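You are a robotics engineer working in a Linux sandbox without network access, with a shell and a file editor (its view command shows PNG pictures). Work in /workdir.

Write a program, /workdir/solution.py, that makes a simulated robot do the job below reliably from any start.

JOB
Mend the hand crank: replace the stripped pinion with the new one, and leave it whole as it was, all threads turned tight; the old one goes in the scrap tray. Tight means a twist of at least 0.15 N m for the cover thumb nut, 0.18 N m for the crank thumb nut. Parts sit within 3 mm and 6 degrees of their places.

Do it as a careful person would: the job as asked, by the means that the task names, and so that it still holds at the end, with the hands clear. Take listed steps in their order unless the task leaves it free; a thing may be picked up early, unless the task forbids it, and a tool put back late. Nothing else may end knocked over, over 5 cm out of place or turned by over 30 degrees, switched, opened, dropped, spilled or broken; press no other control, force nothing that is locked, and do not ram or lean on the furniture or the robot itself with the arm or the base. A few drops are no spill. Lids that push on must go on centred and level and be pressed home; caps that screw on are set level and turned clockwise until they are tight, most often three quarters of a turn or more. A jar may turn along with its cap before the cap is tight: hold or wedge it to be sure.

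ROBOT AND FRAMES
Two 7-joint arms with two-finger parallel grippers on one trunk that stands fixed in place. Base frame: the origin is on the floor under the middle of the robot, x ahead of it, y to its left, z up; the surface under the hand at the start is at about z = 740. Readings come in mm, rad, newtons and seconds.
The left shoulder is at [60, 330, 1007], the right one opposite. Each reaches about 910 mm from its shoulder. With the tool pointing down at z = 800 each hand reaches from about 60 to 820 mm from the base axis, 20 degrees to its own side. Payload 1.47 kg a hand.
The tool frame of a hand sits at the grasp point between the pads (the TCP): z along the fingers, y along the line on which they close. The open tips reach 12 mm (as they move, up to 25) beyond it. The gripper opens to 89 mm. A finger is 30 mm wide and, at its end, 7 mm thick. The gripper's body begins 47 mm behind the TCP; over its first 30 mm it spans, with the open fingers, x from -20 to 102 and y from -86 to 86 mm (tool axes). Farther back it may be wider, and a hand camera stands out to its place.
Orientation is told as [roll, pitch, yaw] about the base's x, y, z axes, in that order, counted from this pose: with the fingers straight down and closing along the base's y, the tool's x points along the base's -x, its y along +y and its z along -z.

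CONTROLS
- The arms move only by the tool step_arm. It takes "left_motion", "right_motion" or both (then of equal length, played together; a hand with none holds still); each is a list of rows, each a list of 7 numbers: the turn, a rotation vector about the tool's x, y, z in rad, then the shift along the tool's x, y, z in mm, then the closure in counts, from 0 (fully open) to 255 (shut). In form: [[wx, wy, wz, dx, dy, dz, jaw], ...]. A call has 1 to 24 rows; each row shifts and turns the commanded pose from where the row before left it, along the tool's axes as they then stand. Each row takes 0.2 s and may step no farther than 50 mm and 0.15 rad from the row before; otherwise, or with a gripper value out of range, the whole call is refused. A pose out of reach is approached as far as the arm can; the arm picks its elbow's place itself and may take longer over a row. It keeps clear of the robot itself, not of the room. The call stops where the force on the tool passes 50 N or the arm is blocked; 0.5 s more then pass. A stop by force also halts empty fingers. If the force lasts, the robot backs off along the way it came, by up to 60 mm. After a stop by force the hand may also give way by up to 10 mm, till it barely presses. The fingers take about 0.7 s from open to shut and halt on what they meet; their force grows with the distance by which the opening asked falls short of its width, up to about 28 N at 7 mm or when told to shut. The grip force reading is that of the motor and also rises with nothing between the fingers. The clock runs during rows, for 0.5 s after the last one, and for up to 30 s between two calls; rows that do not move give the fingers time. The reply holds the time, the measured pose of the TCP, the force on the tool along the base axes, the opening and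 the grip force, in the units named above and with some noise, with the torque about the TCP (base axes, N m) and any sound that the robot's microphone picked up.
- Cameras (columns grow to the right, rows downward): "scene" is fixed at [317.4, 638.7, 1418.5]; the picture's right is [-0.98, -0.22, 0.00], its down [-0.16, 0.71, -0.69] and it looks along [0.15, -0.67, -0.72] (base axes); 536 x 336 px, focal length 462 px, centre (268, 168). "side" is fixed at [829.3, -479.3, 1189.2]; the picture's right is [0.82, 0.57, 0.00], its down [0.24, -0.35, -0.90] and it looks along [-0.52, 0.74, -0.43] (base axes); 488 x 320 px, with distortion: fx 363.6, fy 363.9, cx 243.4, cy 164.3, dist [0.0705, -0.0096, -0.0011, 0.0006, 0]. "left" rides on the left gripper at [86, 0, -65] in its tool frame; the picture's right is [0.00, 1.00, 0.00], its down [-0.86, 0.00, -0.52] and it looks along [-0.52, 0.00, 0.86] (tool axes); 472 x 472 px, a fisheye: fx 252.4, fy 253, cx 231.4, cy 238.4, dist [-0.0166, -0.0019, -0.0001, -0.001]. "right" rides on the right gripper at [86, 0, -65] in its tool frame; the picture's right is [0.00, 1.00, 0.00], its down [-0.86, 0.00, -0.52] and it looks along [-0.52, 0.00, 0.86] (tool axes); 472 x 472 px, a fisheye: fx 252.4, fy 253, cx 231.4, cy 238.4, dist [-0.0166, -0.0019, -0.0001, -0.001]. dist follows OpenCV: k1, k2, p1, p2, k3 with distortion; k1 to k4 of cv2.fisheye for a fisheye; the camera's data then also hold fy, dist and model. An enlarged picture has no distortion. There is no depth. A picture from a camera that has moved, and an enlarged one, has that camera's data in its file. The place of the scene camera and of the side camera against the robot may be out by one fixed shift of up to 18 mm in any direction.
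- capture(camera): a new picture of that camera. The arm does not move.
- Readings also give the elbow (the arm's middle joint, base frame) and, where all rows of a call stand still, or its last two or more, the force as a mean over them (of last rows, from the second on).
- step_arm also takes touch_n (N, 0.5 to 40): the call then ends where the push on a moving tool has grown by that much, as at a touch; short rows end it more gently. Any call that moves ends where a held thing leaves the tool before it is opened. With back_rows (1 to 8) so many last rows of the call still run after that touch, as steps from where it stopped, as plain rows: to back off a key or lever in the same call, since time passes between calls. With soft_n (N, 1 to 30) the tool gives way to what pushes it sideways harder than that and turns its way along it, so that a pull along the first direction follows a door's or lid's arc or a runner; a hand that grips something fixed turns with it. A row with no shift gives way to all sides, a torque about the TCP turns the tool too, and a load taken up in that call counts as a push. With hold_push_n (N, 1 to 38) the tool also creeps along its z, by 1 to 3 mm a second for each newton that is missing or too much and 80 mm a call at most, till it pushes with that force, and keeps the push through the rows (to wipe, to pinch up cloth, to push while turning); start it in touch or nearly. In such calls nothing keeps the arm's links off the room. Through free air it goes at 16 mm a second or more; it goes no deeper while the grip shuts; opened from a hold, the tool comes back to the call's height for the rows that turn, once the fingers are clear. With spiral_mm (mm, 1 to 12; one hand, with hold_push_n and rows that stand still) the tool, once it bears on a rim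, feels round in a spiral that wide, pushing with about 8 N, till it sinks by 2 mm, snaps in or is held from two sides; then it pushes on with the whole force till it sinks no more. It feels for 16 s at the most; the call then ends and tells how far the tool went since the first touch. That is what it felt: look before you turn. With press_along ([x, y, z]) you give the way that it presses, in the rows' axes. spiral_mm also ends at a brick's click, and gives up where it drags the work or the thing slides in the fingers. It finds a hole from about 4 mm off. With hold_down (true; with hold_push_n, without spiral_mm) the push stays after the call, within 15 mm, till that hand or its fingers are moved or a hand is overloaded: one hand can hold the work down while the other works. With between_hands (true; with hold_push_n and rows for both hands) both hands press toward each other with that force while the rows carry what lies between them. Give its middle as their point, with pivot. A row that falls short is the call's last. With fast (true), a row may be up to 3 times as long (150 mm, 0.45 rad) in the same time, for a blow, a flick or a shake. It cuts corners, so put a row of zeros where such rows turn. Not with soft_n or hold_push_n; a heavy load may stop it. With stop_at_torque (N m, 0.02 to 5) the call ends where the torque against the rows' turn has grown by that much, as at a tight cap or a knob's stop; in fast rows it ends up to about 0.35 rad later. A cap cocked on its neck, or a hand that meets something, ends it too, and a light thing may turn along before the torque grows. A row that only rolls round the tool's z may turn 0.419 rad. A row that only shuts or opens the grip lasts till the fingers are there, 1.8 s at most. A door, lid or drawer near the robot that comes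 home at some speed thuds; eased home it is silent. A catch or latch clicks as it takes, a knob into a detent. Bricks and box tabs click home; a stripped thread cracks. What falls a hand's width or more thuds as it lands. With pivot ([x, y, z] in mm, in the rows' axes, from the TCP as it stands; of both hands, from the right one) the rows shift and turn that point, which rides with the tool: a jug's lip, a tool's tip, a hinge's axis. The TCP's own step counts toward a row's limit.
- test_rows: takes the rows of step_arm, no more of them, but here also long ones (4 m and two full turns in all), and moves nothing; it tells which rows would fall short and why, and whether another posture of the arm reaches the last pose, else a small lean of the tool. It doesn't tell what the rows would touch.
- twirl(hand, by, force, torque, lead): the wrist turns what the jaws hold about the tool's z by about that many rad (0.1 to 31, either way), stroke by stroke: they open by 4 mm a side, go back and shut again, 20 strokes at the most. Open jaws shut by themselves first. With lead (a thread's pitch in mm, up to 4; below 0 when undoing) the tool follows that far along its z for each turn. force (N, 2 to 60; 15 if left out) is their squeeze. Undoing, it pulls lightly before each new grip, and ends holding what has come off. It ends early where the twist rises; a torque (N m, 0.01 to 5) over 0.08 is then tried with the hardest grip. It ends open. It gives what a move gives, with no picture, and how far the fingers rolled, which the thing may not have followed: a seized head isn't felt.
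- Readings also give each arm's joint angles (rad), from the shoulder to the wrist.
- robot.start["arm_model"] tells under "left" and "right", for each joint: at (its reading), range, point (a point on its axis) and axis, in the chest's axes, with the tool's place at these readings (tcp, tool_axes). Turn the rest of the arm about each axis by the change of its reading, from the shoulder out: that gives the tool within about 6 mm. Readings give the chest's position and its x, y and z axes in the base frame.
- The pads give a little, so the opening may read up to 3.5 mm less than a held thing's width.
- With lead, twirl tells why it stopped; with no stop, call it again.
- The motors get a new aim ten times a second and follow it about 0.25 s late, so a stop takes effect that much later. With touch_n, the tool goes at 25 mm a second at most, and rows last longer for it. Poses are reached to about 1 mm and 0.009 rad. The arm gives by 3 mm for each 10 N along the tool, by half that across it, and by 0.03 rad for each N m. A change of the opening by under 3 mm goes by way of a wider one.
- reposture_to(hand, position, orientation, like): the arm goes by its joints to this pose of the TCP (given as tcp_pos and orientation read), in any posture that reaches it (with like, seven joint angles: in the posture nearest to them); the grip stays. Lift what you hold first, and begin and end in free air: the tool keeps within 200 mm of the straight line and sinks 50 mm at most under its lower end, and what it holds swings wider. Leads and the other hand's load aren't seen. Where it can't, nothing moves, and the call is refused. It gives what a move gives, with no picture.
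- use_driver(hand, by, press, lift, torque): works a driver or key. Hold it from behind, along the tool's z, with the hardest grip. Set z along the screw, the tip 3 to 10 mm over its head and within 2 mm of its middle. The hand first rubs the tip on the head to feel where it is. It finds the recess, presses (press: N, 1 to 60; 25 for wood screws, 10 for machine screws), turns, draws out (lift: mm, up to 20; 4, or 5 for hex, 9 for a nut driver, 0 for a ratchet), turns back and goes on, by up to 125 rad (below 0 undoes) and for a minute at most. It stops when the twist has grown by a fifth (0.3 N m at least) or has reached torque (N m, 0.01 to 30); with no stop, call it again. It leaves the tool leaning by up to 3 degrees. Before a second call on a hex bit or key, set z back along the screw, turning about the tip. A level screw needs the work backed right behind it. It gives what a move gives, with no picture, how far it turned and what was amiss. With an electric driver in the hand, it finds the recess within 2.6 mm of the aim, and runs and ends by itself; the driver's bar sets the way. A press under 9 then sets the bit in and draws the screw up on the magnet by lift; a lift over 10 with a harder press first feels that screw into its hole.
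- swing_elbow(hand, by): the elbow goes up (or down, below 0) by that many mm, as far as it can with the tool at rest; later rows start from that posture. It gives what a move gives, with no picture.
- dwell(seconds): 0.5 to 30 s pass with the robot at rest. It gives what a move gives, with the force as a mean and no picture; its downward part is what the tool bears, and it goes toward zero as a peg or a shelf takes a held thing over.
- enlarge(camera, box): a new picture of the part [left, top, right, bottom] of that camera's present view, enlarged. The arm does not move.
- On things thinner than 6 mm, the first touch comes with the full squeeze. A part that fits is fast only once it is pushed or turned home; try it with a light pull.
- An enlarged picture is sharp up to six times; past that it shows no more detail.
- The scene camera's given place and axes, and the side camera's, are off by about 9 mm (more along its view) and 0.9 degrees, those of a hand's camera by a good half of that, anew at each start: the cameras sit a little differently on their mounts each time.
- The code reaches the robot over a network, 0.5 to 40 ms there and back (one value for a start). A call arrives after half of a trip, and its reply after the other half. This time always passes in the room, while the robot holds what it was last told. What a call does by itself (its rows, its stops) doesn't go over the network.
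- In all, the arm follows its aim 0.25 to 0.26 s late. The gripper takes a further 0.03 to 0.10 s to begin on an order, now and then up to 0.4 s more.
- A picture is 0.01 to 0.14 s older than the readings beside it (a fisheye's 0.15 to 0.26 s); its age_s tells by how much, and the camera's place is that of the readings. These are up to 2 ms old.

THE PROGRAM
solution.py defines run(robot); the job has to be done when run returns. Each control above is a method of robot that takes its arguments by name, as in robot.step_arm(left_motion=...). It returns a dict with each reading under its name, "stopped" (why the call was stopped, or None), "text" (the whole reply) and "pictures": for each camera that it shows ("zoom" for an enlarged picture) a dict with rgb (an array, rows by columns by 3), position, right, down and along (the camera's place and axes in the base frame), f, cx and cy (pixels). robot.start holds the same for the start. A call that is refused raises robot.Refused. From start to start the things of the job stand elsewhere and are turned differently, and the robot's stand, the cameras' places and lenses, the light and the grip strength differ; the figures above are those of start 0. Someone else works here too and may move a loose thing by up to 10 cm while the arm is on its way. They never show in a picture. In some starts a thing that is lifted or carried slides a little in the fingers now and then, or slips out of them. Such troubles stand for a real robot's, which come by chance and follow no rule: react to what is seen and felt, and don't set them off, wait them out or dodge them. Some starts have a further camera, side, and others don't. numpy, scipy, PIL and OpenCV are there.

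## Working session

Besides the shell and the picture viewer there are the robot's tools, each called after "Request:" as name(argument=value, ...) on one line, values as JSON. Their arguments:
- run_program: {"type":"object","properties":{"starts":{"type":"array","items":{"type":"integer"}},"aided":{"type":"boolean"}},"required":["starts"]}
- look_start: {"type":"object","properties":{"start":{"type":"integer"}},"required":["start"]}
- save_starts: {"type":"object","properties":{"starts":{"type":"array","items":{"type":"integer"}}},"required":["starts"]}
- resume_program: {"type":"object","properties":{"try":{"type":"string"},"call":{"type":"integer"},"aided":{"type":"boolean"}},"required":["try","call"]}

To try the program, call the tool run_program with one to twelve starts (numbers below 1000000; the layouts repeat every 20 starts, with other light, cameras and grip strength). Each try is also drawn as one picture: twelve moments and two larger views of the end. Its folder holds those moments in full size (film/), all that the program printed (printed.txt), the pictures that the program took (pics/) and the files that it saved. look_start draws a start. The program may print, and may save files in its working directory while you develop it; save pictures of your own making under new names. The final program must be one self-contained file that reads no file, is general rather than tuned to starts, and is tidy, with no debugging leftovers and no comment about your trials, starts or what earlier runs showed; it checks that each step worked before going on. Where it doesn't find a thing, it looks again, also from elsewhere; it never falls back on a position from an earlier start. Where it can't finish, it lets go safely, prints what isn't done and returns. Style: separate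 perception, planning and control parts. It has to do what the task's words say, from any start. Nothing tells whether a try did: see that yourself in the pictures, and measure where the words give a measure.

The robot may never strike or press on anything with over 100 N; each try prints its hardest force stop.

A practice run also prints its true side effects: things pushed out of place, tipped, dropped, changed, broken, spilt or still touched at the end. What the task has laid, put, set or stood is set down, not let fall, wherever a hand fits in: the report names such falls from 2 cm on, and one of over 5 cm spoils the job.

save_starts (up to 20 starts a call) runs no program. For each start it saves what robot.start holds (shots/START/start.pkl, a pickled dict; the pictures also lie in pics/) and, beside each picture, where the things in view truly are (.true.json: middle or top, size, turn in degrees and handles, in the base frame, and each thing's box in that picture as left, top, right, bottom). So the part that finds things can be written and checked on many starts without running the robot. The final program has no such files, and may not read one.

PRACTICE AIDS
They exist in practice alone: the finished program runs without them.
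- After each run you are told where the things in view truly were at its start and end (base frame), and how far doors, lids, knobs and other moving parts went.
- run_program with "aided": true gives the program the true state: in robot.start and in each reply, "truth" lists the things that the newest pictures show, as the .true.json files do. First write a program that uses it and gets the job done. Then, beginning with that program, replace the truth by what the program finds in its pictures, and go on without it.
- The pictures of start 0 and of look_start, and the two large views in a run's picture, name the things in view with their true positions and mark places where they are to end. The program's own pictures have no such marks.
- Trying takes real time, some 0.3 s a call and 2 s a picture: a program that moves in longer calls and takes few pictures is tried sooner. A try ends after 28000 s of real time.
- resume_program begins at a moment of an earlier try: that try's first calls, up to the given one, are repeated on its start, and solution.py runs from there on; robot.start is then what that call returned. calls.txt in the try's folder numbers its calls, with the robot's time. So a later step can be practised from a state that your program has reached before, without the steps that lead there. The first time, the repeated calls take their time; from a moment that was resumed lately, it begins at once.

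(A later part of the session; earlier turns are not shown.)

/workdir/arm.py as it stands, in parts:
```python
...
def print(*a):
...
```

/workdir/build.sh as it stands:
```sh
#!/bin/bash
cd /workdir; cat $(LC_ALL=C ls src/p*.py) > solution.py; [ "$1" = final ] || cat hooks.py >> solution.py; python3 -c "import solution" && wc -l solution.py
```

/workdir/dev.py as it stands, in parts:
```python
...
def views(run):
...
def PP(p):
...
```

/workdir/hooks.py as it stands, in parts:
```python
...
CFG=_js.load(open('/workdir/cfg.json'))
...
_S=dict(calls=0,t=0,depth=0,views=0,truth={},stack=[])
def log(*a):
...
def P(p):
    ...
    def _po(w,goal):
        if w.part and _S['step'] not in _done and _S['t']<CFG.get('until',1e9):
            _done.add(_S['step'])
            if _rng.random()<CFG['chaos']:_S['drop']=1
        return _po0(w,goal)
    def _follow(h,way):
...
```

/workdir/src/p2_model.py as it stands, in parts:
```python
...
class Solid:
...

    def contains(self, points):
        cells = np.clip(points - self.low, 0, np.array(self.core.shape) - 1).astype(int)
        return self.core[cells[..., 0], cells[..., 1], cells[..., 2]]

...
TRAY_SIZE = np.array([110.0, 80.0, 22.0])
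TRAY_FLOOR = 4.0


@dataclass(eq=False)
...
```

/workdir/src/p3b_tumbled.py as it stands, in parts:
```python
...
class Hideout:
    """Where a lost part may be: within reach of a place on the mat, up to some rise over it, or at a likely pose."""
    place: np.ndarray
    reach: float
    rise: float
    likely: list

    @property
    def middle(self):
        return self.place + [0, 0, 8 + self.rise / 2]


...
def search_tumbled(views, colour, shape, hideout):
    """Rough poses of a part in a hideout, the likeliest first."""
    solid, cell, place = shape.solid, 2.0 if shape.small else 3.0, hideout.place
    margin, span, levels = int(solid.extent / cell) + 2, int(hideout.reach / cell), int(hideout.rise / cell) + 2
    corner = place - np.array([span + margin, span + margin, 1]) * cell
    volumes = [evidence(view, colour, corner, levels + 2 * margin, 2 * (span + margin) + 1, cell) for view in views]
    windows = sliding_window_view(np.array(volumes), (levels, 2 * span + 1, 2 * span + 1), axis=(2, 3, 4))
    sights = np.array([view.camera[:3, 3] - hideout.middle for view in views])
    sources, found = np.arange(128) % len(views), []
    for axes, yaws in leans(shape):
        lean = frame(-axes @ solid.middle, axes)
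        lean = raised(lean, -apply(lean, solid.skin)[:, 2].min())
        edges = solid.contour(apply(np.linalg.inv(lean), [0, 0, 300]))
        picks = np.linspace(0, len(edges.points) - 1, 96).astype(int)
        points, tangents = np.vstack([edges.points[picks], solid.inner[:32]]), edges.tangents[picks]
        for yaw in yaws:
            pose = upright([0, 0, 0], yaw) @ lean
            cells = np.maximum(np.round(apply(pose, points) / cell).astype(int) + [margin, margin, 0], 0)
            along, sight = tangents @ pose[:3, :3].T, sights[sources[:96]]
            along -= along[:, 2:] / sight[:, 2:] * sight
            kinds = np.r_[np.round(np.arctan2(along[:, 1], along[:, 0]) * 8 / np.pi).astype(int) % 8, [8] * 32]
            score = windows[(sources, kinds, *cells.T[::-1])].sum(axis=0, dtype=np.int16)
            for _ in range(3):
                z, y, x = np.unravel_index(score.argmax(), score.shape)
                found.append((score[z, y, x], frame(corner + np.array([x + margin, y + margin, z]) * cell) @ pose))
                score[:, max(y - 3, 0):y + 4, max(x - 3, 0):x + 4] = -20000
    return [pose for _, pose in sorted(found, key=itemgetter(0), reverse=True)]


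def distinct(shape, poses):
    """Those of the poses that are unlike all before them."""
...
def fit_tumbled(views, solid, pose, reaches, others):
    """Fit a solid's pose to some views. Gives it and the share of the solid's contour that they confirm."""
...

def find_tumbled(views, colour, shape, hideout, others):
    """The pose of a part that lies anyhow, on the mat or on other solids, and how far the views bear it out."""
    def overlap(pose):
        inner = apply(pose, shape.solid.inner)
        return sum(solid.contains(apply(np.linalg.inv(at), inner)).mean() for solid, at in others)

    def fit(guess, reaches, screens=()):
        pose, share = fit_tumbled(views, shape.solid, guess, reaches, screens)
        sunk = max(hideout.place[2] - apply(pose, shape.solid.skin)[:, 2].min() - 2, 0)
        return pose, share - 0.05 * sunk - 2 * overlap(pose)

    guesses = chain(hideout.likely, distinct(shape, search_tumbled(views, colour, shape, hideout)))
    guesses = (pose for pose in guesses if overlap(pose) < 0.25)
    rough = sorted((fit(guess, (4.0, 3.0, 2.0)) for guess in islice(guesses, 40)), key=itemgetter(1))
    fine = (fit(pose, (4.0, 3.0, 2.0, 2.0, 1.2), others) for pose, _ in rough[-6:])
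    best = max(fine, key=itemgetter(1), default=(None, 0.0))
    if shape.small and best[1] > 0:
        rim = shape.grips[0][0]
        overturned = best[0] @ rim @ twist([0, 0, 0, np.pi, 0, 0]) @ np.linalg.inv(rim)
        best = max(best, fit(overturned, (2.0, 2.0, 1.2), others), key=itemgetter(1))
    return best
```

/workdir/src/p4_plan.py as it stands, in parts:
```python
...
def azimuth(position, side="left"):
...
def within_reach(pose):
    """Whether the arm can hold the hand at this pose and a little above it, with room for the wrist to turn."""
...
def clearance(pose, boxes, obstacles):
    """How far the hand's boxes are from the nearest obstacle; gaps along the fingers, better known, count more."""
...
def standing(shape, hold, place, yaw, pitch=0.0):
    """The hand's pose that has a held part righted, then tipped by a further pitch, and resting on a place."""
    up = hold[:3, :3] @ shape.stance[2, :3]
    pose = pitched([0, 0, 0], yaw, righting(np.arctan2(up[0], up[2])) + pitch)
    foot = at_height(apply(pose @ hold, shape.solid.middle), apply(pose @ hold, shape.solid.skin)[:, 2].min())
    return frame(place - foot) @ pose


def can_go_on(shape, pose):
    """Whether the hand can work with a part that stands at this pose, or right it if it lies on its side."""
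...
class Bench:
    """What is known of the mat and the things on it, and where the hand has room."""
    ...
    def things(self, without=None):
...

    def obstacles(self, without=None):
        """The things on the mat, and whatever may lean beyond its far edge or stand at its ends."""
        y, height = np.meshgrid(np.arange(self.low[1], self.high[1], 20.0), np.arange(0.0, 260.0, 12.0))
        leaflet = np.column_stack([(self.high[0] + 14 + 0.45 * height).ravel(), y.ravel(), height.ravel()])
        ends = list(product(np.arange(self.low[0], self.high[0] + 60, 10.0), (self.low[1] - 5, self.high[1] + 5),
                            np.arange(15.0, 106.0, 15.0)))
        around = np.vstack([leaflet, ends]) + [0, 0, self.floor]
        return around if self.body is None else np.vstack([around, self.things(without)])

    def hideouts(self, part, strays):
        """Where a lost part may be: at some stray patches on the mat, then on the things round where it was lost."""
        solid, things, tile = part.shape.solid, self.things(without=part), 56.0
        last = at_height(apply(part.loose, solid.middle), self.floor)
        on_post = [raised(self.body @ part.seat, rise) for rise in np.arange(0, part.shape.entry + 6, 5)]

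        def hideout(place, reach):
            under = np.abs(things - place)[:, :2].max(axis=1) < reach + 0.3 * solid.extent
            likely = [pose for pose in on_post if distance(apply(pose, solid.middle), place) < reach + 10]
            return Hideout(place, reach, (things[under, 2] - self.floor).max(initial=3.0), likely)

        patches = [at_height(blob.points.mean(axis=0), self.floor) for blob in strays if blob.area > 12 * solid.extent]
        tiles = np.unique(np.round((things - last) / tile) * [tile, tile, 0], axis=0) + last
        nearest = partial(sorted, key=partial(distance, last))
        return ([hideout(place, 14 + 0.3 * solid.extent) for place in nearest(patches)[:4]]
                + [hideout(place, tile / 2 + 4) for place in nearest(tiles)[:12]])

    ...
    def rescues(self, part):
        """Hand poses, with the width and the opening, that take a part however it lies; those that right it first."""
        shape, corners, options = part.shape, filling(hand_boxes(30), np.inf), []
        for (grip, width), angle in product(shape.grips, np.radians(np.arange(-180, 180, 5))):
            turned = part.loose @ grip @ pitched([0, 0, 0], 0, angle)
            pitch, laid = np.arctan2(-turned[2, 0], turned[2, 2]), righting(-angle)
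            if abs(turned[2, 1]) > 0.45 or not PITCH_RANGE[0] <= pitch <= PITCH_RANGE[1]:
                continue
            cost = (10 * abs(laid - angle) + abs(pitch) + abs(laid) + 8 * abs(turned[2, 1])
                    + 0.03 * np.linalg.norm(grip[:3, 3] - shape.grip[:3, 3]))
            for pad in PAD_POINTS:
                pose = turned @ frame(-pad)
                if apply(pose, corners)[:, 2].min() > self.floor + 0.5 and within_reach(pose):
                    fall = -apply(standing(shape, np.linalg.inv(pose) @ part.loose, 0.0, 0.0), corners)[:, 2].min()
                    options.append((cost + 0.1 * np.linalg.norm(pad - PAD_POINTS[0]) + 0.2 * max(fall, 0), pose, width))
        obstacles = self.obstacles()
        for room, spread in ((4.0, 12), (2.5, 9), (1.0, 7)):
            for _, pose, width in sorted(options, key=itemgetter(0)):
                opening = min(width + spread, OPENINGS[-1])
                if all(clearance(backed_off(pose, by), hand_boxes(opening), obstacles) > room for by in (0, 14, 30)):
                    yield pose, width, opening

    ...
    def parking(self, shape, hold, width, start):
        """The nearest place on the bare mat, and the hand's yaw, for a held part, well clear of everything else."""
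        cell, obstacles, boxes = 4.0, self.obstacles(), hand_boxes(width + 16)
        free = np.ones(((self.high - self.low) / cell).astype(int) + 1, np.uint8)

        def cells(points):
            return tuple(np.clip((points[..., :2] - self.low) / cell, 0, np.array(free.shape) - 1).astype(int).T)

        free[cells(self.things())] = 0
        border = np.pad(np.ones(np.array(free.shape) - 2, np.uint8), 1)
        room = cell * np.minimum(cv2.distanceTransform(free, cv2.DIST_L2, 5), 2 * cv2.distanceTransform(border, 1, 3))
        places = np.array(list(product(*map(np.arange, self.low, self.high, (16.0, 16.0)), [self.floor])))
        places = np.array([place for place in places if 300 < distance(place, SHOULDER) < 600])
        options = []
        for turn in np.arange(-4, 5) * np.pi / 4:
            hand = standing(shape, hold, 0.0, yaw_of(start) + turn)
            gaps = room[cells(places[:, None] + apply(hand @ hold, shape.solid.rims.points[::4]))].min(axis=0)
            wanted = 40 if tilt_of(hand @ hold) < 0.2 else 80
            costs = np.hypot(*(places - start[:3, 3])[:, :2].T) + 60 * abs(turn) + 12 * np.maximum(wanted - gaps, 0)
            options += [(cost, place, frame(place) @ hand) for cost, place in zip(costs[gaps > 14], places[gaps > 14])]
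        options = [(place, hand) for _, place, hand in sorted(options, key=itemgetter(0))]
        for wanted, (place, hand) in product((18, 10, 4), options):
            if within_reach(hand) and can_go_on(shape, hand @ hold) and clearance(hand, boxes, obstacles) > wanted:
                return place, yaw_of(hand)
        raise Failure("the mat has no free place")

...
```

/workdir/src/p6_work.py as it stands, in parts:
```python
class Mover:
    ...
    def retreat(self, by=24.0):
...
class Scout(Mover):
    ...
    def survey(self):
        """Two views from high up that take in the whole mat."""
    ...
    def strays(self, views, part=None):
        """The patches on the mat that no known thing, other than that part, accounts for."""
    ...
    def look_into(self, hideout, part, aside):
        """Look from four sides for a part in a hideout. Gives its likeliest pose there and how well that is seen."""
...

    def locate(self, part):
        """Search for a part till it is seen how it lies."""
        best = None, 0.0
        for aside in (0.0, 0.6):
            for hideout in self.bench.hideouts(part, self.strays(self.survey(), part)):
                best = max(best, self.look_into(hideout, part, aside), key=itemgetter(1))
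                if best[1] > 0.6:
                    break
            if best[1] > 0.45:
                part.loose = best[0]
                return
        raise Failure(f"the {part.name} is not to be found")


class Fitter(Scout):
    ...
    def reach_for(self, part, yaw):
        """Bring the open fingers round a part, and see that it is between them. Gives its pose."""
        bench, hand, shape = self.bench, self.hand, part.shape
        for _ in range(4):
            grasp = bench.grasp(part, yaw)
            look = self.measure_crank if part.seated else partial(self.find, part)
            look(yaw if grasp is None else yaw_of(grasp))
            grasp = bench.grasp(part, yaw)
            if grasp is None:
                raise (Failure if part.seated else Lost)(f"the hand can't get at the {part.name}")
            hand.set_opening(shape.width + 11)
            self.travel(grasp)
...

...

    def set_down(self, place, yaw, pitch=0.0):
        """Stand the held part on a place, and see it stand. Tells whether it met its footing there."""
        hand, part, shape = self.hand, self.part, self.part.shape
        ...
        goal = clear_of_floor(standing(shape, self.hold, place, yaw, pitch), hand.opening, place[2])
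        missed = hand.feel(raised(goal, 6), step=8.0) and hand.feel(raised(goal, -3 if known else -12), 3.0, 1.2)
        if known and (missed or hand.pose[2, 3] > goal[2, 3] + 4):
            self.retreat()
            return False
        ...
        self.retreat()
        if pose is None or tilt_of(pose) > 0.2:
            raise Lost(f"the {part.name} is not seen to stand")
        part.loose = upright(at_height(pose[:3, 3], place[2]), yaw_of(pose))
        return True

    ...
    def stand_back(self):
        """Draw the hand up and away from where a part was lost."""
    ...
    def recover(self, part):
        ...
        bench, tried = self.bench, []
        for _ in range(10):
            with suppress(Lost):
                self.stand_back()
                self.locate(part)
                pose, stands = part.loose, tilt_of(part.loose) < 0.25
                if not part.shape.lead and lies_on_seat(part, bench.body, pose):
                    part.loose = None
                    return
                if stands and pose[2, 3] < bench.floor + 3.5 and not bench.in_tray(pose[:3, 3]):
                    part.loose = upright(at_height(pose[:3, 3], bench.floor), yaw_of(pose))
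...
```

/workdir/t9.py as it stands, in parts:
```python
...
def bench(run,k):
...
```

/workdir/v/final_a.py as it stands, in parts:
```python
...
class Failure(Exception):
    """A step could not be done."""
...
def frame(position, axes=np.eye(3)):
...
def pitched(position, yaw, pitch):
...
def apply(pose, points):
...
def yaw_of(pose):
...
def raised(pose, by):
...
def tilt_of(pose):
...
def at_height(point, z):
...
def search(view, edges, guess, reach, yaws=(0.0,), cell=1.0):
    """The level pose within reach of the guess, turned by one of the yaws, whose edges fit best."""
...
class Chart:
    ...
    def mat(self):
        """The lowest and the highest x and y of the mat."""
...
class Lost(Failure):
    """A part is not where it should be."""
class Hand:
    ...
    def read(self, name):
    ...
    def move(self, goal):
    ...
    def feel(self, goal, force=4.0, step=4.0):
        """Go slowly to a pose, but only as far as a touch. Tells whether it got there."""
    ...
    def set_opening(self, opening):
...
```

View /workdir/v/a.png

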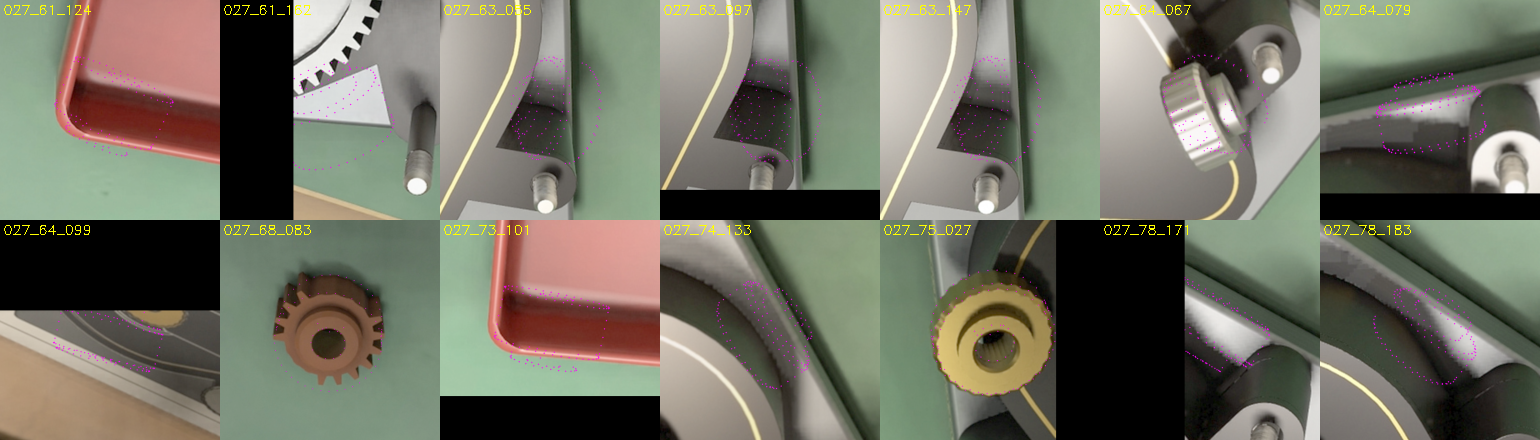

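```bash
cd /workdir && python3 - <<'EOF'
p='src/p3b_tumbled.py';s=open(p).read()
i=s.index('def find_tumbled')
s=s[:i]+'''def find_tumbled(views, colour, shape, hideout, others):
    """The pose of a part that lies anyhow, on the ground or on other solids, and how far the views bear it out."""
    solid, ground = shape.solid, hideout.place[2]

    def overlap(pose):
        inner = apply(pose, solid.inner)
        return sum(other.contains(apply(np.linalg.inv(at), inner)).mean() for other, at in others)

    def fit(guess, reaches, screens=()):
        pose, share = fit_tumbled(views, solid, guess, reaches, screens)
        return pose, share - 0.08 * max(ground - solid.foot(pose)[2] - 1.5, 0) - 2 * overlap(pose)

    def best_in(region):
        guesses = chain(region.likely, distinct(shape, search_tumbled(views, colour, shape, region)))
        guesses = (pose for pose in guesses if overlap(pose) < 0.25)
        rough = sorted((fit(guess, (4.0, 3.0, 2.0)) for guess in islice(guesses, 40)), key=itemgetter(1))
        fine = (fit(pose, (4.0, 3.0, 2.0, 2.0, 1.2), others) for pose, _ in rough[-6:])
        return max(fine, key=itemgetter(1), default=(None, 0.0))

    best = best_in(hideout)
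    if 0.4 < best[1] < 0.8:
        foot = solid.foot(best[0])
        best = max(best, best_in(Hideout(at_height(foot, max(foot[2] - 3, ground)), 6.0, 6.0)), key=itemgetter(1))
    return best
'''
s=s.replace("    likely: list\n","    likely: tuple = ()\n")
s=s.replace("        lean = raised(lean, -apply(lean, solid.skin)[:, 2].min())\n","        lean = raised(lean, -solid.foot(lean)[2])\n")
open(p,'w').write(s)
def sub(p,a,b):
    s=open(p).read();assert s.count(a)==1,(p,a,s.count(a));open(p,'w').write(s.replace(a,b))
sub('src/p2_model.py',"    def contains(self, points):","""    def foot(self, pose):
        \"\"\"The point under the middle of the solid at that pose, as low as its lowest.\"\"\"
        return at_height(apply(pose, self.middle), apply(pose, self.skin)[:, 2].min())

    def contains(self, points):""")
sub('src/p4_plan.py',"""    foot = at_height(apply(pose @ hold, shape.solid.middle), apply(pose @ hold, shape.solid.skin)[:, 2].min())
    return frame(place - foot) @ pose""","""    return frame(place - shape.solid.foot(pose @ hold)) @ pose""")
EOF
python3 t13.py '027_*' "c['name'][4:] in '75_027 64_067 68_083 61_124 61_162 63_055 63_097 63_147 64_079 64_099 74_133 78_171 78_183 73_101 60_023 60_166 68_023 67_100 78_098 73_105'" | sort | cut -c1-50 | paste - -
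```

```text
027_60_023 crank_t m=0.72 z7 t180/179 y0 e1 15s	027_60_166 cover_t m=0.77 z7 t180/180 y0 e1 14s
027_61_124 new_pin m=0.53 z-4 t180/74 y0 e294 13s	027_61_162 new_pin m=0.52 z-4 t180/90 y0 e299 13s
027_63_055 cover_t m=0.54 z-5 t0/110 y0 e140 15s	027_63_097 cover_t m=0.59 z-5 t0/119 y0 e139 15s
027_63_147 cover_t m=0.56 z-5 t0/113 y0 e139 12s	027_64_067 cover_t m=0.80 z60 t90/91 y0 e1 14s
027_64_079 cover_t m=0.56 z60 t90/79 y0 e43 14s	027_64_099 cover_t m=0.58 z60 t90/85 y0 e109 15s
027_67_100 strippe m=0.69 z8 t0/5 y0 e2 12s	027_68_023 crank_t m=0.79 z7 t180/179 y0 e1 15s
027_68_083 strippe m=0.64 z8 t0/1 y0 e1 12s	027_73_101 strippe m=0.51 z34 t0/90 y0 e116 12s
027_73_105 strippe m=0.73 z34 t0/5 y0 e1 14s	027_74_133 cover_t m=0.51 z-699 t0/92 y0 e782 15s
027_75_027 crank_t m=0.84 z54 t180/1 y0 e4 7s	027_78_098 strippe m=0.67 z8 t0/2 y0 e1 11s
027_78_171 cover_t m=0.55 z-5 t0/116 y0 e149 13s	027_78_183 cover_t m=0.56 z-5 t0/58 y0 e150 15s
```

```bash
cd /workdir && cat > t16.py <<'EOF'
import sys,re,glob,collections,numpy as np
D=collections.defaultdict(list)
for f in glob.glob('/workdir/runs/02[5-9]_*/log.txt'):
    L=[re.sub(' +',' ',l) for l in open(f)]
    for i,l in enumerate(L):
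        if '< set_down = True' in l:
            for k in range(i-1,i-4,-1):
                m=re.search(r'fit_gripped \S+ (\w+) \(\S+ \S+ (\S+) .*= \[\(\S+ \S+ (\S+) \|.*\) (\S+)\]',L[k])
                if m:D[m.group(1)].append((float(m.group(3))-float(m.group(2)),float(m.group(4))));break
for k,v in D.items():v=np.array(v);print(k,len(v),np.percentile(v[:,0],[0,5,50,95,100]).round(1),np.percentile(v[:,1],[0,5,50]).round(2))
EOF
python3 t16.py
```

```text
CRANK_NUT 25 [-0.7 -0.5 -0.1  0.3  0.6] [0.96 0.97 0.99]
CRANK_ARM 19 [-1.  -0.8  0.   0.6  0.7] [0.77 0.77 0.91]
COVER_NUT 38 [-1.  -0.4  0.1  0.4  0.6] [0.95 0.95 0.98]
COVER 17 [-0.5 -0.3 -0.1  0.2  0.2] [0.92 0.94 0.97]
PINION 14 [-0.4 -0.4 -0.1  0.3  0.4] [0.65 0.72 0.78]
```

```bash
cd /workdir && python3 - <<'EOF'
def sub(p,a,b):
    s=open(p).read();assert s.count(a)==1,(p,a,s.count(a));open(p,'w').write(s.replace(a,b))
W='src/p6_work.py';PL='src/p4_plan.py'
sub('src/p2_model.py',"TRAY_FLOOR = 4.0\n","TRAY_FLOOR = 4.0\nMAT_THICKNESS = 12.0\n")
sub(PL,'''    def obstacles(self, without=None):
        """The things on the mat, and whatever may lean beyond its far edge or stand at its ends."""
        y, height = np.meshgrid(np.arange(self.low[1], self.high[1], 20.0), np.arange(0.0, 260.0, 12.0))
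        leaflet = np.column_stack([(self.high[0] + 14 + 0.45 * height).ravel(), y.ravel(), height.ravel()])
''','''    def over_ground(self, points):
        """How far the lowest of some points is over the mat, or over the table round it."""
        beside = np.any((points[:, :2] < self.low - 4) | (points[:, :2] > self.high + 4), axis=1)
        return (points[:, 2] - self.floor + MAT_THICKNESS * beside).min()

    def obstacles(self, without=None):
        """The things on the mat, and whatever may lean beyond them and its far edge or stand at its ends."""
        lying = [part.shape.solid.foot(part.loose)[0] for part in self.parts if not part.seated and not part.held]
        foot = max(self.high[0] + 14, max(lying, default=0.0) + 21)
        y, height = np.meshgrid(np.arange(self.low[1], self.high[1], 20.0), np.arange(0.0, 260.0, 12.0))
        leaflet = np.column_stack([(foot + 0.45 * height).ravel(), y.ravel(), height.ravel()])
''')
sub(PL,'''        """Where a lost part may be: at some stray patches on the mat, then on the things round where it was lost."""''',
'''        """Where a lost part may be: at some stray patches on the mat, on the things near by, or behind the mat."""''')
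sub(PL,'''            return Hideout(place, reach, (things[under, 2] - self.floor).max(initial=3.0), likely)
''','''            return Hideout(place, reach, (things[under, 2] - place[2]).max(initial=3.0), likely)
''')
sub(PL,'''        nearest = partial(sorted, key=partial(distance, last))
''','''        behind = np.array([[self.high[0] + 8 + tile / 2, y, self.floor - MAT_THICKNESS]
                           for y in np.arange(self.low[1], self.high[1], tile)])
        nearest = partial(sorted, key=partial(distance, last))
''')
sub(PL,"for place in nearest(tiles)[:12]])","for place in nearest(tiles)[:12] + nearest(behind)[:9]])")
sub(PL,"if apply(pose, corners)[:, 2].min() > self.floor + 0.5 and within_reach(pose):","if self.over_ground(apply(pose, corners)) > 0.5 and within_reach(pose):")
sub(PL,"last = at_height(apply(part.loose, solid.middle), self.floor)","last = at_height(solid.foot(part.loose), self.floor)")
sub(W,'''    def locate(self, part):
        """Search for a part till it is seen how it lies."""
        best = None, 0.0
        for aside in (0.0, 0.6):
            for hideout in self.bench.hideouts(part, self.strays(self.survey(), part)):
                best = max(best, self.look_into(hideout, part, aside), key=itemgetter(1))
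                if best[1] > 0.6:
                    break
            if best[1] > 0.45:
                part.loose = best[0]
                return
        raise Failure(f"the {part.name} is not to be found")
''','''    def locate(self, part, least):
        """Search for a part till it is plainly seen how it lies, or else at least so well. Gives its pose."""
        best = None, least
        for aside in (0.0, 0.6):
            for hideout in self.bench.hideouts(part, self.strays(self.survey(), part)):
                with suppress(Failure):
                    pose, merit = self.look_into(hideout, part, aside)
                    if merit > 0.62:
                        return pose
                    best = max(best, (pose, merit), key=itemgetter(1))
        if best[0] is None:
            raise Failure(f"the {part.name} is not to be found")
        return best[0]
''')
sub(W,'''        for _ in range(10):
            with suppress(Lost):
                self.stand_back()
                self.locate(part)
                pose, stands = part.loose, tilt_of(part.loose) < 0.25
''','''        for attempt in range(10):
            with suppress(Lost):
                self.stand_back()
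                pose = part.loose = self.locate(part, 0.5 + 0.04 * attempt)
                stands = tilt_of(pose) < 0.25
''')
sub(W,"if stands and pose[2, 3] < bench.floor + 3.5 and not","if stands and abs(pose[2, 3] - bench.floor) < 3 and not")
sub(W,'''    def set_down(self, place, yaw, pitch=0.0):
        """Stand the held part on a place, and see it stand. Tells whether it met its footing there."""''',
'''    def set_down(self, place, yaw, pitch=0.0, slack=4.0):
        """Stand the held part on a place, unless something higher than the slack is there. Tells whether it did."""''')
sub(W,'''        missed = hand.feel(raised(goal, 6), step=8.0) and hand.feel(raised(goal, -3 if known else -12), 3.0, 1.2)
        if known and (missed or hand.pose[2, 3] > goal[2, 3] + 4):
''','''        if hand.feel(raised(goal, 6), step=8.0):
            hand.feel(raised(goal, -12), 3.0, 1.2)
        if known and hand.pose[2, 3] > goal[2, 3] + slack:
''')
sub(W,"        if pose is None or tilt_of(pose) > 0.2:\n","        if pose is None or tilt_of(pose) > 0.2 or abs(pose[2, 3] - place[2]) > 2.5:\n")
sub(W,'''        for _ in range(4):
            place, yaw = bench.parking(shape, self.hold, self.hand.opening, self.hand.aim)
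            if self.set_down(place, yaw):''','''        for slack in (4.0, 4.0, 10.0, 30.0):
            place, yaw = bench.parking(shape, self.hold, self.hand.opening, self.hand.aim)
            if self.set_down(place, yaw, slack=slack):''')
EOF
cat > t17.py <<'EOF'
exec(open('/workdir/dev.py').read())
import time
for run,name,c,tilt in(('027_start61','new pinion',[609,41,748],180),('027_start63','cover thumb nut',[612,189,747],0),('027_start78','cover thumb nut',[610,150,747],0)):
    V=views(run);d=[v for v in V.values() if 'locate' in v.tag][-1].d;b=Bench()
    for k in('body','tray','floor','colour','low','high'):setattr(b,k,d[k])
    for p,l in zip(b.parts,d['loose']):p.loose=l
    part=[p for p in b.parts if p.name==name and p.loose is not None][-1];sh=part.shape
    for t in(0,90,180):
        R=Rotation.from_euler('x',t,degrees=True).as_matrix();part.loose=frame(c-R@sh.solid.middle,R);part.loose=raised(part.loose,740.2-sh.solid.foot(part.loose)[2])
        t0=time.time();r=list(islice(b.rescues(part),2));print(run,t,[(PP(x[0]),x[2]) for x in r],'%.1fs'%(time.time()-t0))
EOF
python3 t17.py
```

```text
027_start61 0 [('(609.00 41.00 768.20 | 0.0 0.0 180.0)', 35.8), ('(610.92 41.00 768.12 | 0.0 -5.0 180.0)', 35.8)] 1.3s
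027_start61 90 [('(603.27 30.69 774.13 | 15.9 19.3 -84.6)', 32.8), ('(602.92 34.45 775.45 | 15.9 19.3 -84.6)', 32.8)] 2.0s
027_start61 180 [('(591.44 36.29 767.82 | -0.0 -55.0 15.0)', 35.8), ('(590.82 41.00 767.82 | -0.0 -55.0 0.0)', 35.8)] 1.9s
027_start63 0 [('(610.57 188.57 768.13 | 0.0 5.0 -165.0)', 36.7), ('(608.99 188.15 767.91 | 0.0 10.0 -165.0)', 36.7)] 2.3s
027_start63 90 [('(606.31 176.43 774.59 | 16.5 24.1 -83.1)', 33.7), ('(606.45 174.69 774.07 | 15.9 19.3 -84.6)', 33.7)] 4.6s
027_start63 180 [('(605.47 187.20 769.55 | 0.0 25.0 -165.0)', 36.7), ('(606.79 187.56 770.85 | 0.0 30.0 -165.0)', 36.7)] 1.5s
027_start78 0 [('(604.72 148.54 767.78 | 0.0 5.0 -165.0)', 36.7), ('(604.47 148.47 770.77 | 0.0 5.0 -165.0)', 36.7)] 3.3s
027_start78 90 [('(604.09 139.45 775.39 | 15.9 19.3 -84.6)', 33.7), ('(604.19 137.67 775.03 | 15.5 14.5 -86.0)', 33.7)] 3.0s
027_start78 180 [('(604.60 150.00 770.85 | 0.0 30.0 180.0)', 36.7), ('(600.57 147.43 769.49 | -0.0 -40.0 15.0)', 36.7)] 1.4s
```

```bash
cd /workdir && python3 - <<'EOF'
def sub(p,a,b):
    s=open(p).read();assert s.count(a)==1,(p,a,s.count(a));open(p,'w').write(s.replace(a,b))
sub('src/p4_plan.py','''        border = np.pad(np.ones(np.array(free.shape) - 2, np.uint8), 1)
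        room = cell * np.minimum(cv2.distanceTransform(free, cv2.DIST_L2, 5), 2 * cv2.distanceTransform(border, 1, 3))
''','''        free[[0, -1]] = free[:, [0, -1]] = 0
        room = cell * cv2.distanceTransform(free, cv2.DIST_L2, 5)
''')
sub('hooks.py','''            if _rng.random()<CFG['chaos']:_S['drop']=1
''','''            if int(_os.getcwd().split('start')[-1]) in CFG.get('edge',[]):
                if w.part.shape.small and _S['step'] in(1,4,6,7):
                    b=w.bench;h=w.hand;p=np.array([b.high[0]+_rng.uniform(14,24),np.clip(b.body[1,3]+_rng.uniform(-60,60),120,330),b.floor+_rng.uniform(28,45)])
                    g=pitched(p,azimuth(p)-2.65,_rng.choice([0,.3,.55]));g=frame(p-apply(g@w.hold,[0,0,28]))@g;_po0(w,g);h.feel(g,step=8.)
                    log('CHAOS drop',w.part.name,'edge',P(h.pose@w.hold));h.set_opening(h.opening+12);w.retreat(40);h.move(frame([-80,0,80])@h.aim);raise Lost('chaos')
            elif _rng.random()<CFG['chaos']:_S['drop']=1
''')
EOF
cat t9.py | head -40; timeout 550 python3 t9.py 2>&1 | tail -24 | cut -c1-200
```

```text
import time
exec(open('/workdir/dev.py').read())
def bench(run,k):
    c=pickle.load(open('runs/%s/ck%d.pkl'%(run,k),'rb'));b=Bench();vars(b).update(c['bench'])
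    for p,d in zip(b.parts,c['parts']):vars(p).update(d)
    return b
def tm(name,f):
    t=time.time();r=f();print('%s %.2fs'%(name,time.time()-t),end=' ');return r
for run in('019_start21','019_start26'):
    b=bench(run,1);print(tm('ft',lambda:np.round(b.free_turn(b.crank_nut),2)),len(b.obstacles()))
    for k,part in((2,1),(3,2),(5,4),(6,5)):
        b=bench(run,k);p=b.parts[part];g=tm('grasp',lambda:b.grasp(p,0.));print(PP(g),'clr %.1f'%clearance(g,hand_boxes(p.shape.width+11),b.obstacles(p)),end=' ')
        if p.shape.lead:print(np.round(b.free_turn(p),2),end=' ')
        hold=np.linalg.inv(g)@b.pose_of(p);p.held=True;print(holds_well(p.shape,hold),tm('park',lambda:b.parking(p.shape,hold,p.shape.width,g)))
    print(tm('scrap',lambda:b.scrapping(p.shape,hold,0.)),PP(b.tray))
    b=bench(run,7);pl=b.parking(PINION,hold,24,g)[0]
    for part,rot in((0,[0,np.pi,0]),(0,[np.pi/2,0,0]),(6,[0,np.pi/2,0]),(1,[np.pi/2,0,0]),(4,[np.pi,0,0]),(2,[.3,.2,0])):
        p=b.parts[part];keep=p.loose;T_=twist([0,0,0,*rot]);sk=apply(T_,p.shape.solid.skin);p.loose=frame(pl-at_height(apply(T_,p.shape.solid.middle),sk[:,2].min()))@T_
        r=tm('resc',lambda:next(b.rescues(p),None))
        if r:
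            hold2=np.linalg.inv(r[0])@p.loose;print(PP(r[0]),end=" ");p.held=True;pk=tm('park',lambda:b.parking(p.shape,hold2,r[1],r[0]));p.held=False;s=standing(p.shape,hold2,*pk)
            print(p.name,r[1:],'->',PP(s),'tilt %.0f'%np.degrees(tilt_of(s@hold2)),'tips %.1f'%(apply(s,filling(hand_boxes(r[1])))[:,2].min()-b.floor))
        else:print(p.name,None)
        p.loose=keep
    R=tm('relief',lambda:Relief(b.obstacles(),b.floor+12));bulk=tm('fill',lambda:filling(hand_boxes(40)));w=tm('route',lambda:R.route(sweep(g,upright(pl+[0,0,28]),1.,12),bulk,25));print([round(x[2,3]) for x in w])
grasp 0.39s (396.96 69.67 827.10 | 0.0 0.0 -9.1) clr 13.6 [-3.26  1.94] park 0.09s True (array([471. ,  69. , 752.1]), np.float64(-0.15855101774122854))
grasp 0.01s (344.97 102.83 825.60 | 0.0 0.0 -74.0) clr 13.0 park 0.15s True (array([487. , 389. , 752.1]), np.float64(-2.076466834611532))
grasp 0.01s (359.75 51.14 806.10 | 0.0 0.0 -73.9) clr 4.1 park 0.06s True (array([455. ,   5. , 752.1]), np.float64(-1.290396097650071))
scrap 0.32s (array([ 372.27, -104.17,  756.1 ]), np.float64(6.345604118946592), 0.0) (372.27 -104.17 752.10 | 0.0 0.0 93.6)
resc 1.11s (457.61 9.83 782.75 | -0.0 30.0 60.0) park 3.58s crank thumb nut (26.7, 38.7) -> (288.39 -192.90 772.51 | 0.0 -57.3 15.0) tilt 93 tips -5.8
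resc 0.56s (455.17 -12.96 785.25 | 0.0 30.0 -90.0) park 1.35s crank thumb nut (26.7, 38.7) -> (521.84 146.40 778.32 | 0.0 -57.3 -45.0) tilt 3 tips 0.1
resc 0.59s (472.43 5.00 782.31 | 0.0 30.0 0.0) park 0.23s new pinion (23.8, 35.8) -> (507.11 9.11 778.93 | -0.0 -57.3 45.0) tilt 3 tips 0.6
resc 0.54s (408.40 -21.50 786.41 | 0.0 30.0 -90.0) park 0.09s crank arm (20.0, 32.0) -> (376.40 249.38 810.11 | 0.0 -57.3 -90.0) tilt 3 tips 31.7
resc 8.77s (491.40 57.86 788.33 | 0.0 10.0 76.3) park 0.13s gear cover (17.0, 29.0) -> (494.48 404.84 858.53 | 0.0 -57.3 76.3) tilt 113 tips 80.1
resc 0.90s (457.69 1.61 781.52 | -1.3 10.6 -60.0) park 0.07s cover thumb nut (24.7, 36.7) -> (469.52 55.86 779.81 | 0.0 -10.0 -60.0) tilt 0 tips 0.3
relief 0.01s fill 0.00s route 0.01s [848, 848, 848, 848, 848, 848, 848, 848, 823, 806, 806, 806, 802]
ft 0.13s [-2.88  2.32] 8218
grasp 0.01s (524.92 183.21 840.00 | 0.0 0.0 -122.1) clr 14.0 park 0.09s True (array([504., 344., 752.]), np.float64(-2.1307899572593074))
grasp 0.28s (541.76 133.00 827.00 | 0.0 0.0 -2.1) clr 12.5 [-2.99  2.21] park 0.07s True (array([536.,  40., 752.]), np.float64(-0.03585325002608243))
grasp 0.00s (531.36 194.05 825.50 | 0.0 0.0 -122.0) clr 13.0 park 0.12s True (array([424.,  56., 752.]), np.float64(-2.128592460745268))
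grasp 0.01s (502.95 149.91 806.00 | 0.0 0.0 -122.3) clr 4.1 park 0.07s True (array([392., 312., 752.]), np.float64(-2.1344461451110064))
scrap 0.36s (array([497.29, -79.93, 756.  ]), np.float64(7.114006812182617), 0.0) (497.29 -79.93 752.00 | 0.0 0.0 137.6)
resc 1.10s (394.61 316.83 782.65 | -0.0 30.0 60.0) park 0.08s crank thumb nut (26.7, 38.7) -> (380.19 291.84 772.41 | 0.0 -57.3 60.0) tilt 93 tips -5.8
resc 0.62s (392.17 294.04 785.15 | 0.0 30.0 -90.0) park 0.22s crank thumb nut (26.7, 38.7) -> (426.84 261.40 778.22 | 0.0 -57.3 -45.0) tilt 3 tips 0.1
resc 0.45s (409.43 312.00 782.21 | 0.0 30.0 0.0) park 0.07s new pinion (23.8, 35.8) -> (396.11 316.11 778.83 | -0.0 -57.3 45.0) tilt 3 tips 0.6
resc 0.62s (345.40 282.27 780.55 | 0.0 -55.0 90.0) park 0.09s crank arm (20.0, 32.0) -> (377.40 343.57 812.02 | -0.0 34.4 90.0) tilt 1 tips 30.6
resc 2.54s (430.11 371.86 782.65 | -0.0 30.0 76.3) park 0.16s gear cover (17.0, 29.0) -> (496.96 442.93 865.15 | -0.0 -57.3 121.3) tilt 93 tips 86.9
resc 1.27s (394.69 308.61 781.42 | -1.3 10.6 -60.0) park 0.07s cover thumb nut (24.7, 36.7) -> (390.52 314.86 779.71 | 0.0 -10.0 -60.0) tilt 0 tips 0.3
relief 0.01s fill 0.00s route 0.01s [853, 878, 878, 878, 862, 848, 826, 807, 807, 807, 804, 804, 804]
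```

```bash
cd /workdir && python3 - <<'EOF'
def sub(p,a,b):
    s=open(p).read();assert s.count(a)==1,(p,a,s.count(a));open(p,'w').write(s.replace(a,b))
sub('src/p4_plan.py','''            options += [(cost, place, frame(place) @ hand) for cost, place in zip(costs[gaps > 14], places[gaps > 14])]
        options = [(place, hand) for _, place, hand in sorted(options, key=itemgetter(0))]
        for wanted, (place, hand) in product((18, 10, 4), options):
            if within_reach(hand) and can_go_on(shape, hand @ hold) and clearance(hand, boxes, obstacles) > wanted:
                return place, yaw_of(hand)
''','''            options += [(cost, gap, place, frame(place) @ hand) for cost, gap, place in zip(costs, gaps, places)]
        options.sort(key=itemgetter(0))
        for (part_room, hand_room), (_, gap, place, hand) in product(((27, 18), (27, 10), (14, 10), (14, 4)), options):
            if gap > part_room and within_reach(hand) and can_go_on(shape, hand @ hold) \\
                    and clearance(hand, boxes, obstacles) > hand_room:
                return place, yaw_of(hand)
''')
EOF
timeout 550 python3 t9.py 2>&1 | tail -24 | grep -o "park [0-9.]*s .*" | cut -c1-130; echo '{"chaos":0.6,"until":1800,"edge":[201,203,206,208],"seed":3}' > cfg.json; ./build.sh
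```

```text
park 0.07s True (array([471. ,  69. , 752.1]), np.float64(-0.15855101774122854))
park 0.14s True (array([487. , 389. , 752.1]), np.float64(-2.076466834611532))
park 0.07s True (array([455. ,   5. , 752.1]), np.float64(-1.290396097650071))
park 3.31s crank thumb nut (26.7, 38.7) -> (513.10 155.61 772.51 | 0.0 -57.3 -75.0) tilt 93 tips -5.8
park 0.93s crank thumb nut (26.7, 38.7) -> (521.84 146.40 778.32 | 0.0 -57.3 -45.0) tilt 3 tips 0.1
park 0.26s new pinion (23.8, 35.8) -> (507.11 9.11 778.93 | -0.0 -57.3 45.0) tilt 3 tips 0.6
park 0.13s crank arm (20.0, 32.0) -> (376.40 249.38 810.11 | 0.0 -57.3 -90.0) tilt 3 tips 31.7
park 0.16s gear cover (17.0, 29.0) -> (494.48 404.84 858.53 | 0.0 -57.3 76.3) tilt 113 tips 80.1
park 0.07s cover thumb nut (24.7, 36.7) -> (469.52 55.86 779.81 | 0.0 -10.0 -60.0) tilt 0 tips 0.3
park 0.13s True (array([504., 344., 752.]), np.float64(-2.1307899572593074))
park 0.10s True (array([536.,  40., 752.]), np.float64(-0.03585325002608243))
park 0.18s True (array([424.,  56., 752.]), np.float64(-2.128592460745268))
park 0.09s True (array([392., 312., 752.]), np.float64(-2.1344461451110064))
park 0.11s crank thumb nut (26.7, 38.7) -> (380.19 291.84 772.41 | 0.0 -57.3 60.0) tilt 93 tips -5.8
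park 0.25s crank thumb nut (26.7, 38.7) -> (426.84 261.40 778.22 | 0.0 -57.3 -45.0) tilt 3 tips 0.1
park 0.13s new pinion (23.8, 35.8) -> (396.11 316.11 778.83 | -0.0 -57.3 45.0) tilt 3 tips 0.6
park 0.17s crank arm (20.0, 32.0) -> (377.40 343.57 812.02 | -0.0 34.4 90.0) tilt 1 tips 30.6
park 0.26s gear cover (17.0, 29.0) -> (496.96 442.93 865.15 | -0.0 -57.3 121.3) tilt 93 tips 86.9
park 0.14s cover thumb nut (24.7, 36.7) -> (390.52 314.86 779.71 | 0.0 -10.0 -60.0) tilt 0 tips 0.3
2054 solution.py
```

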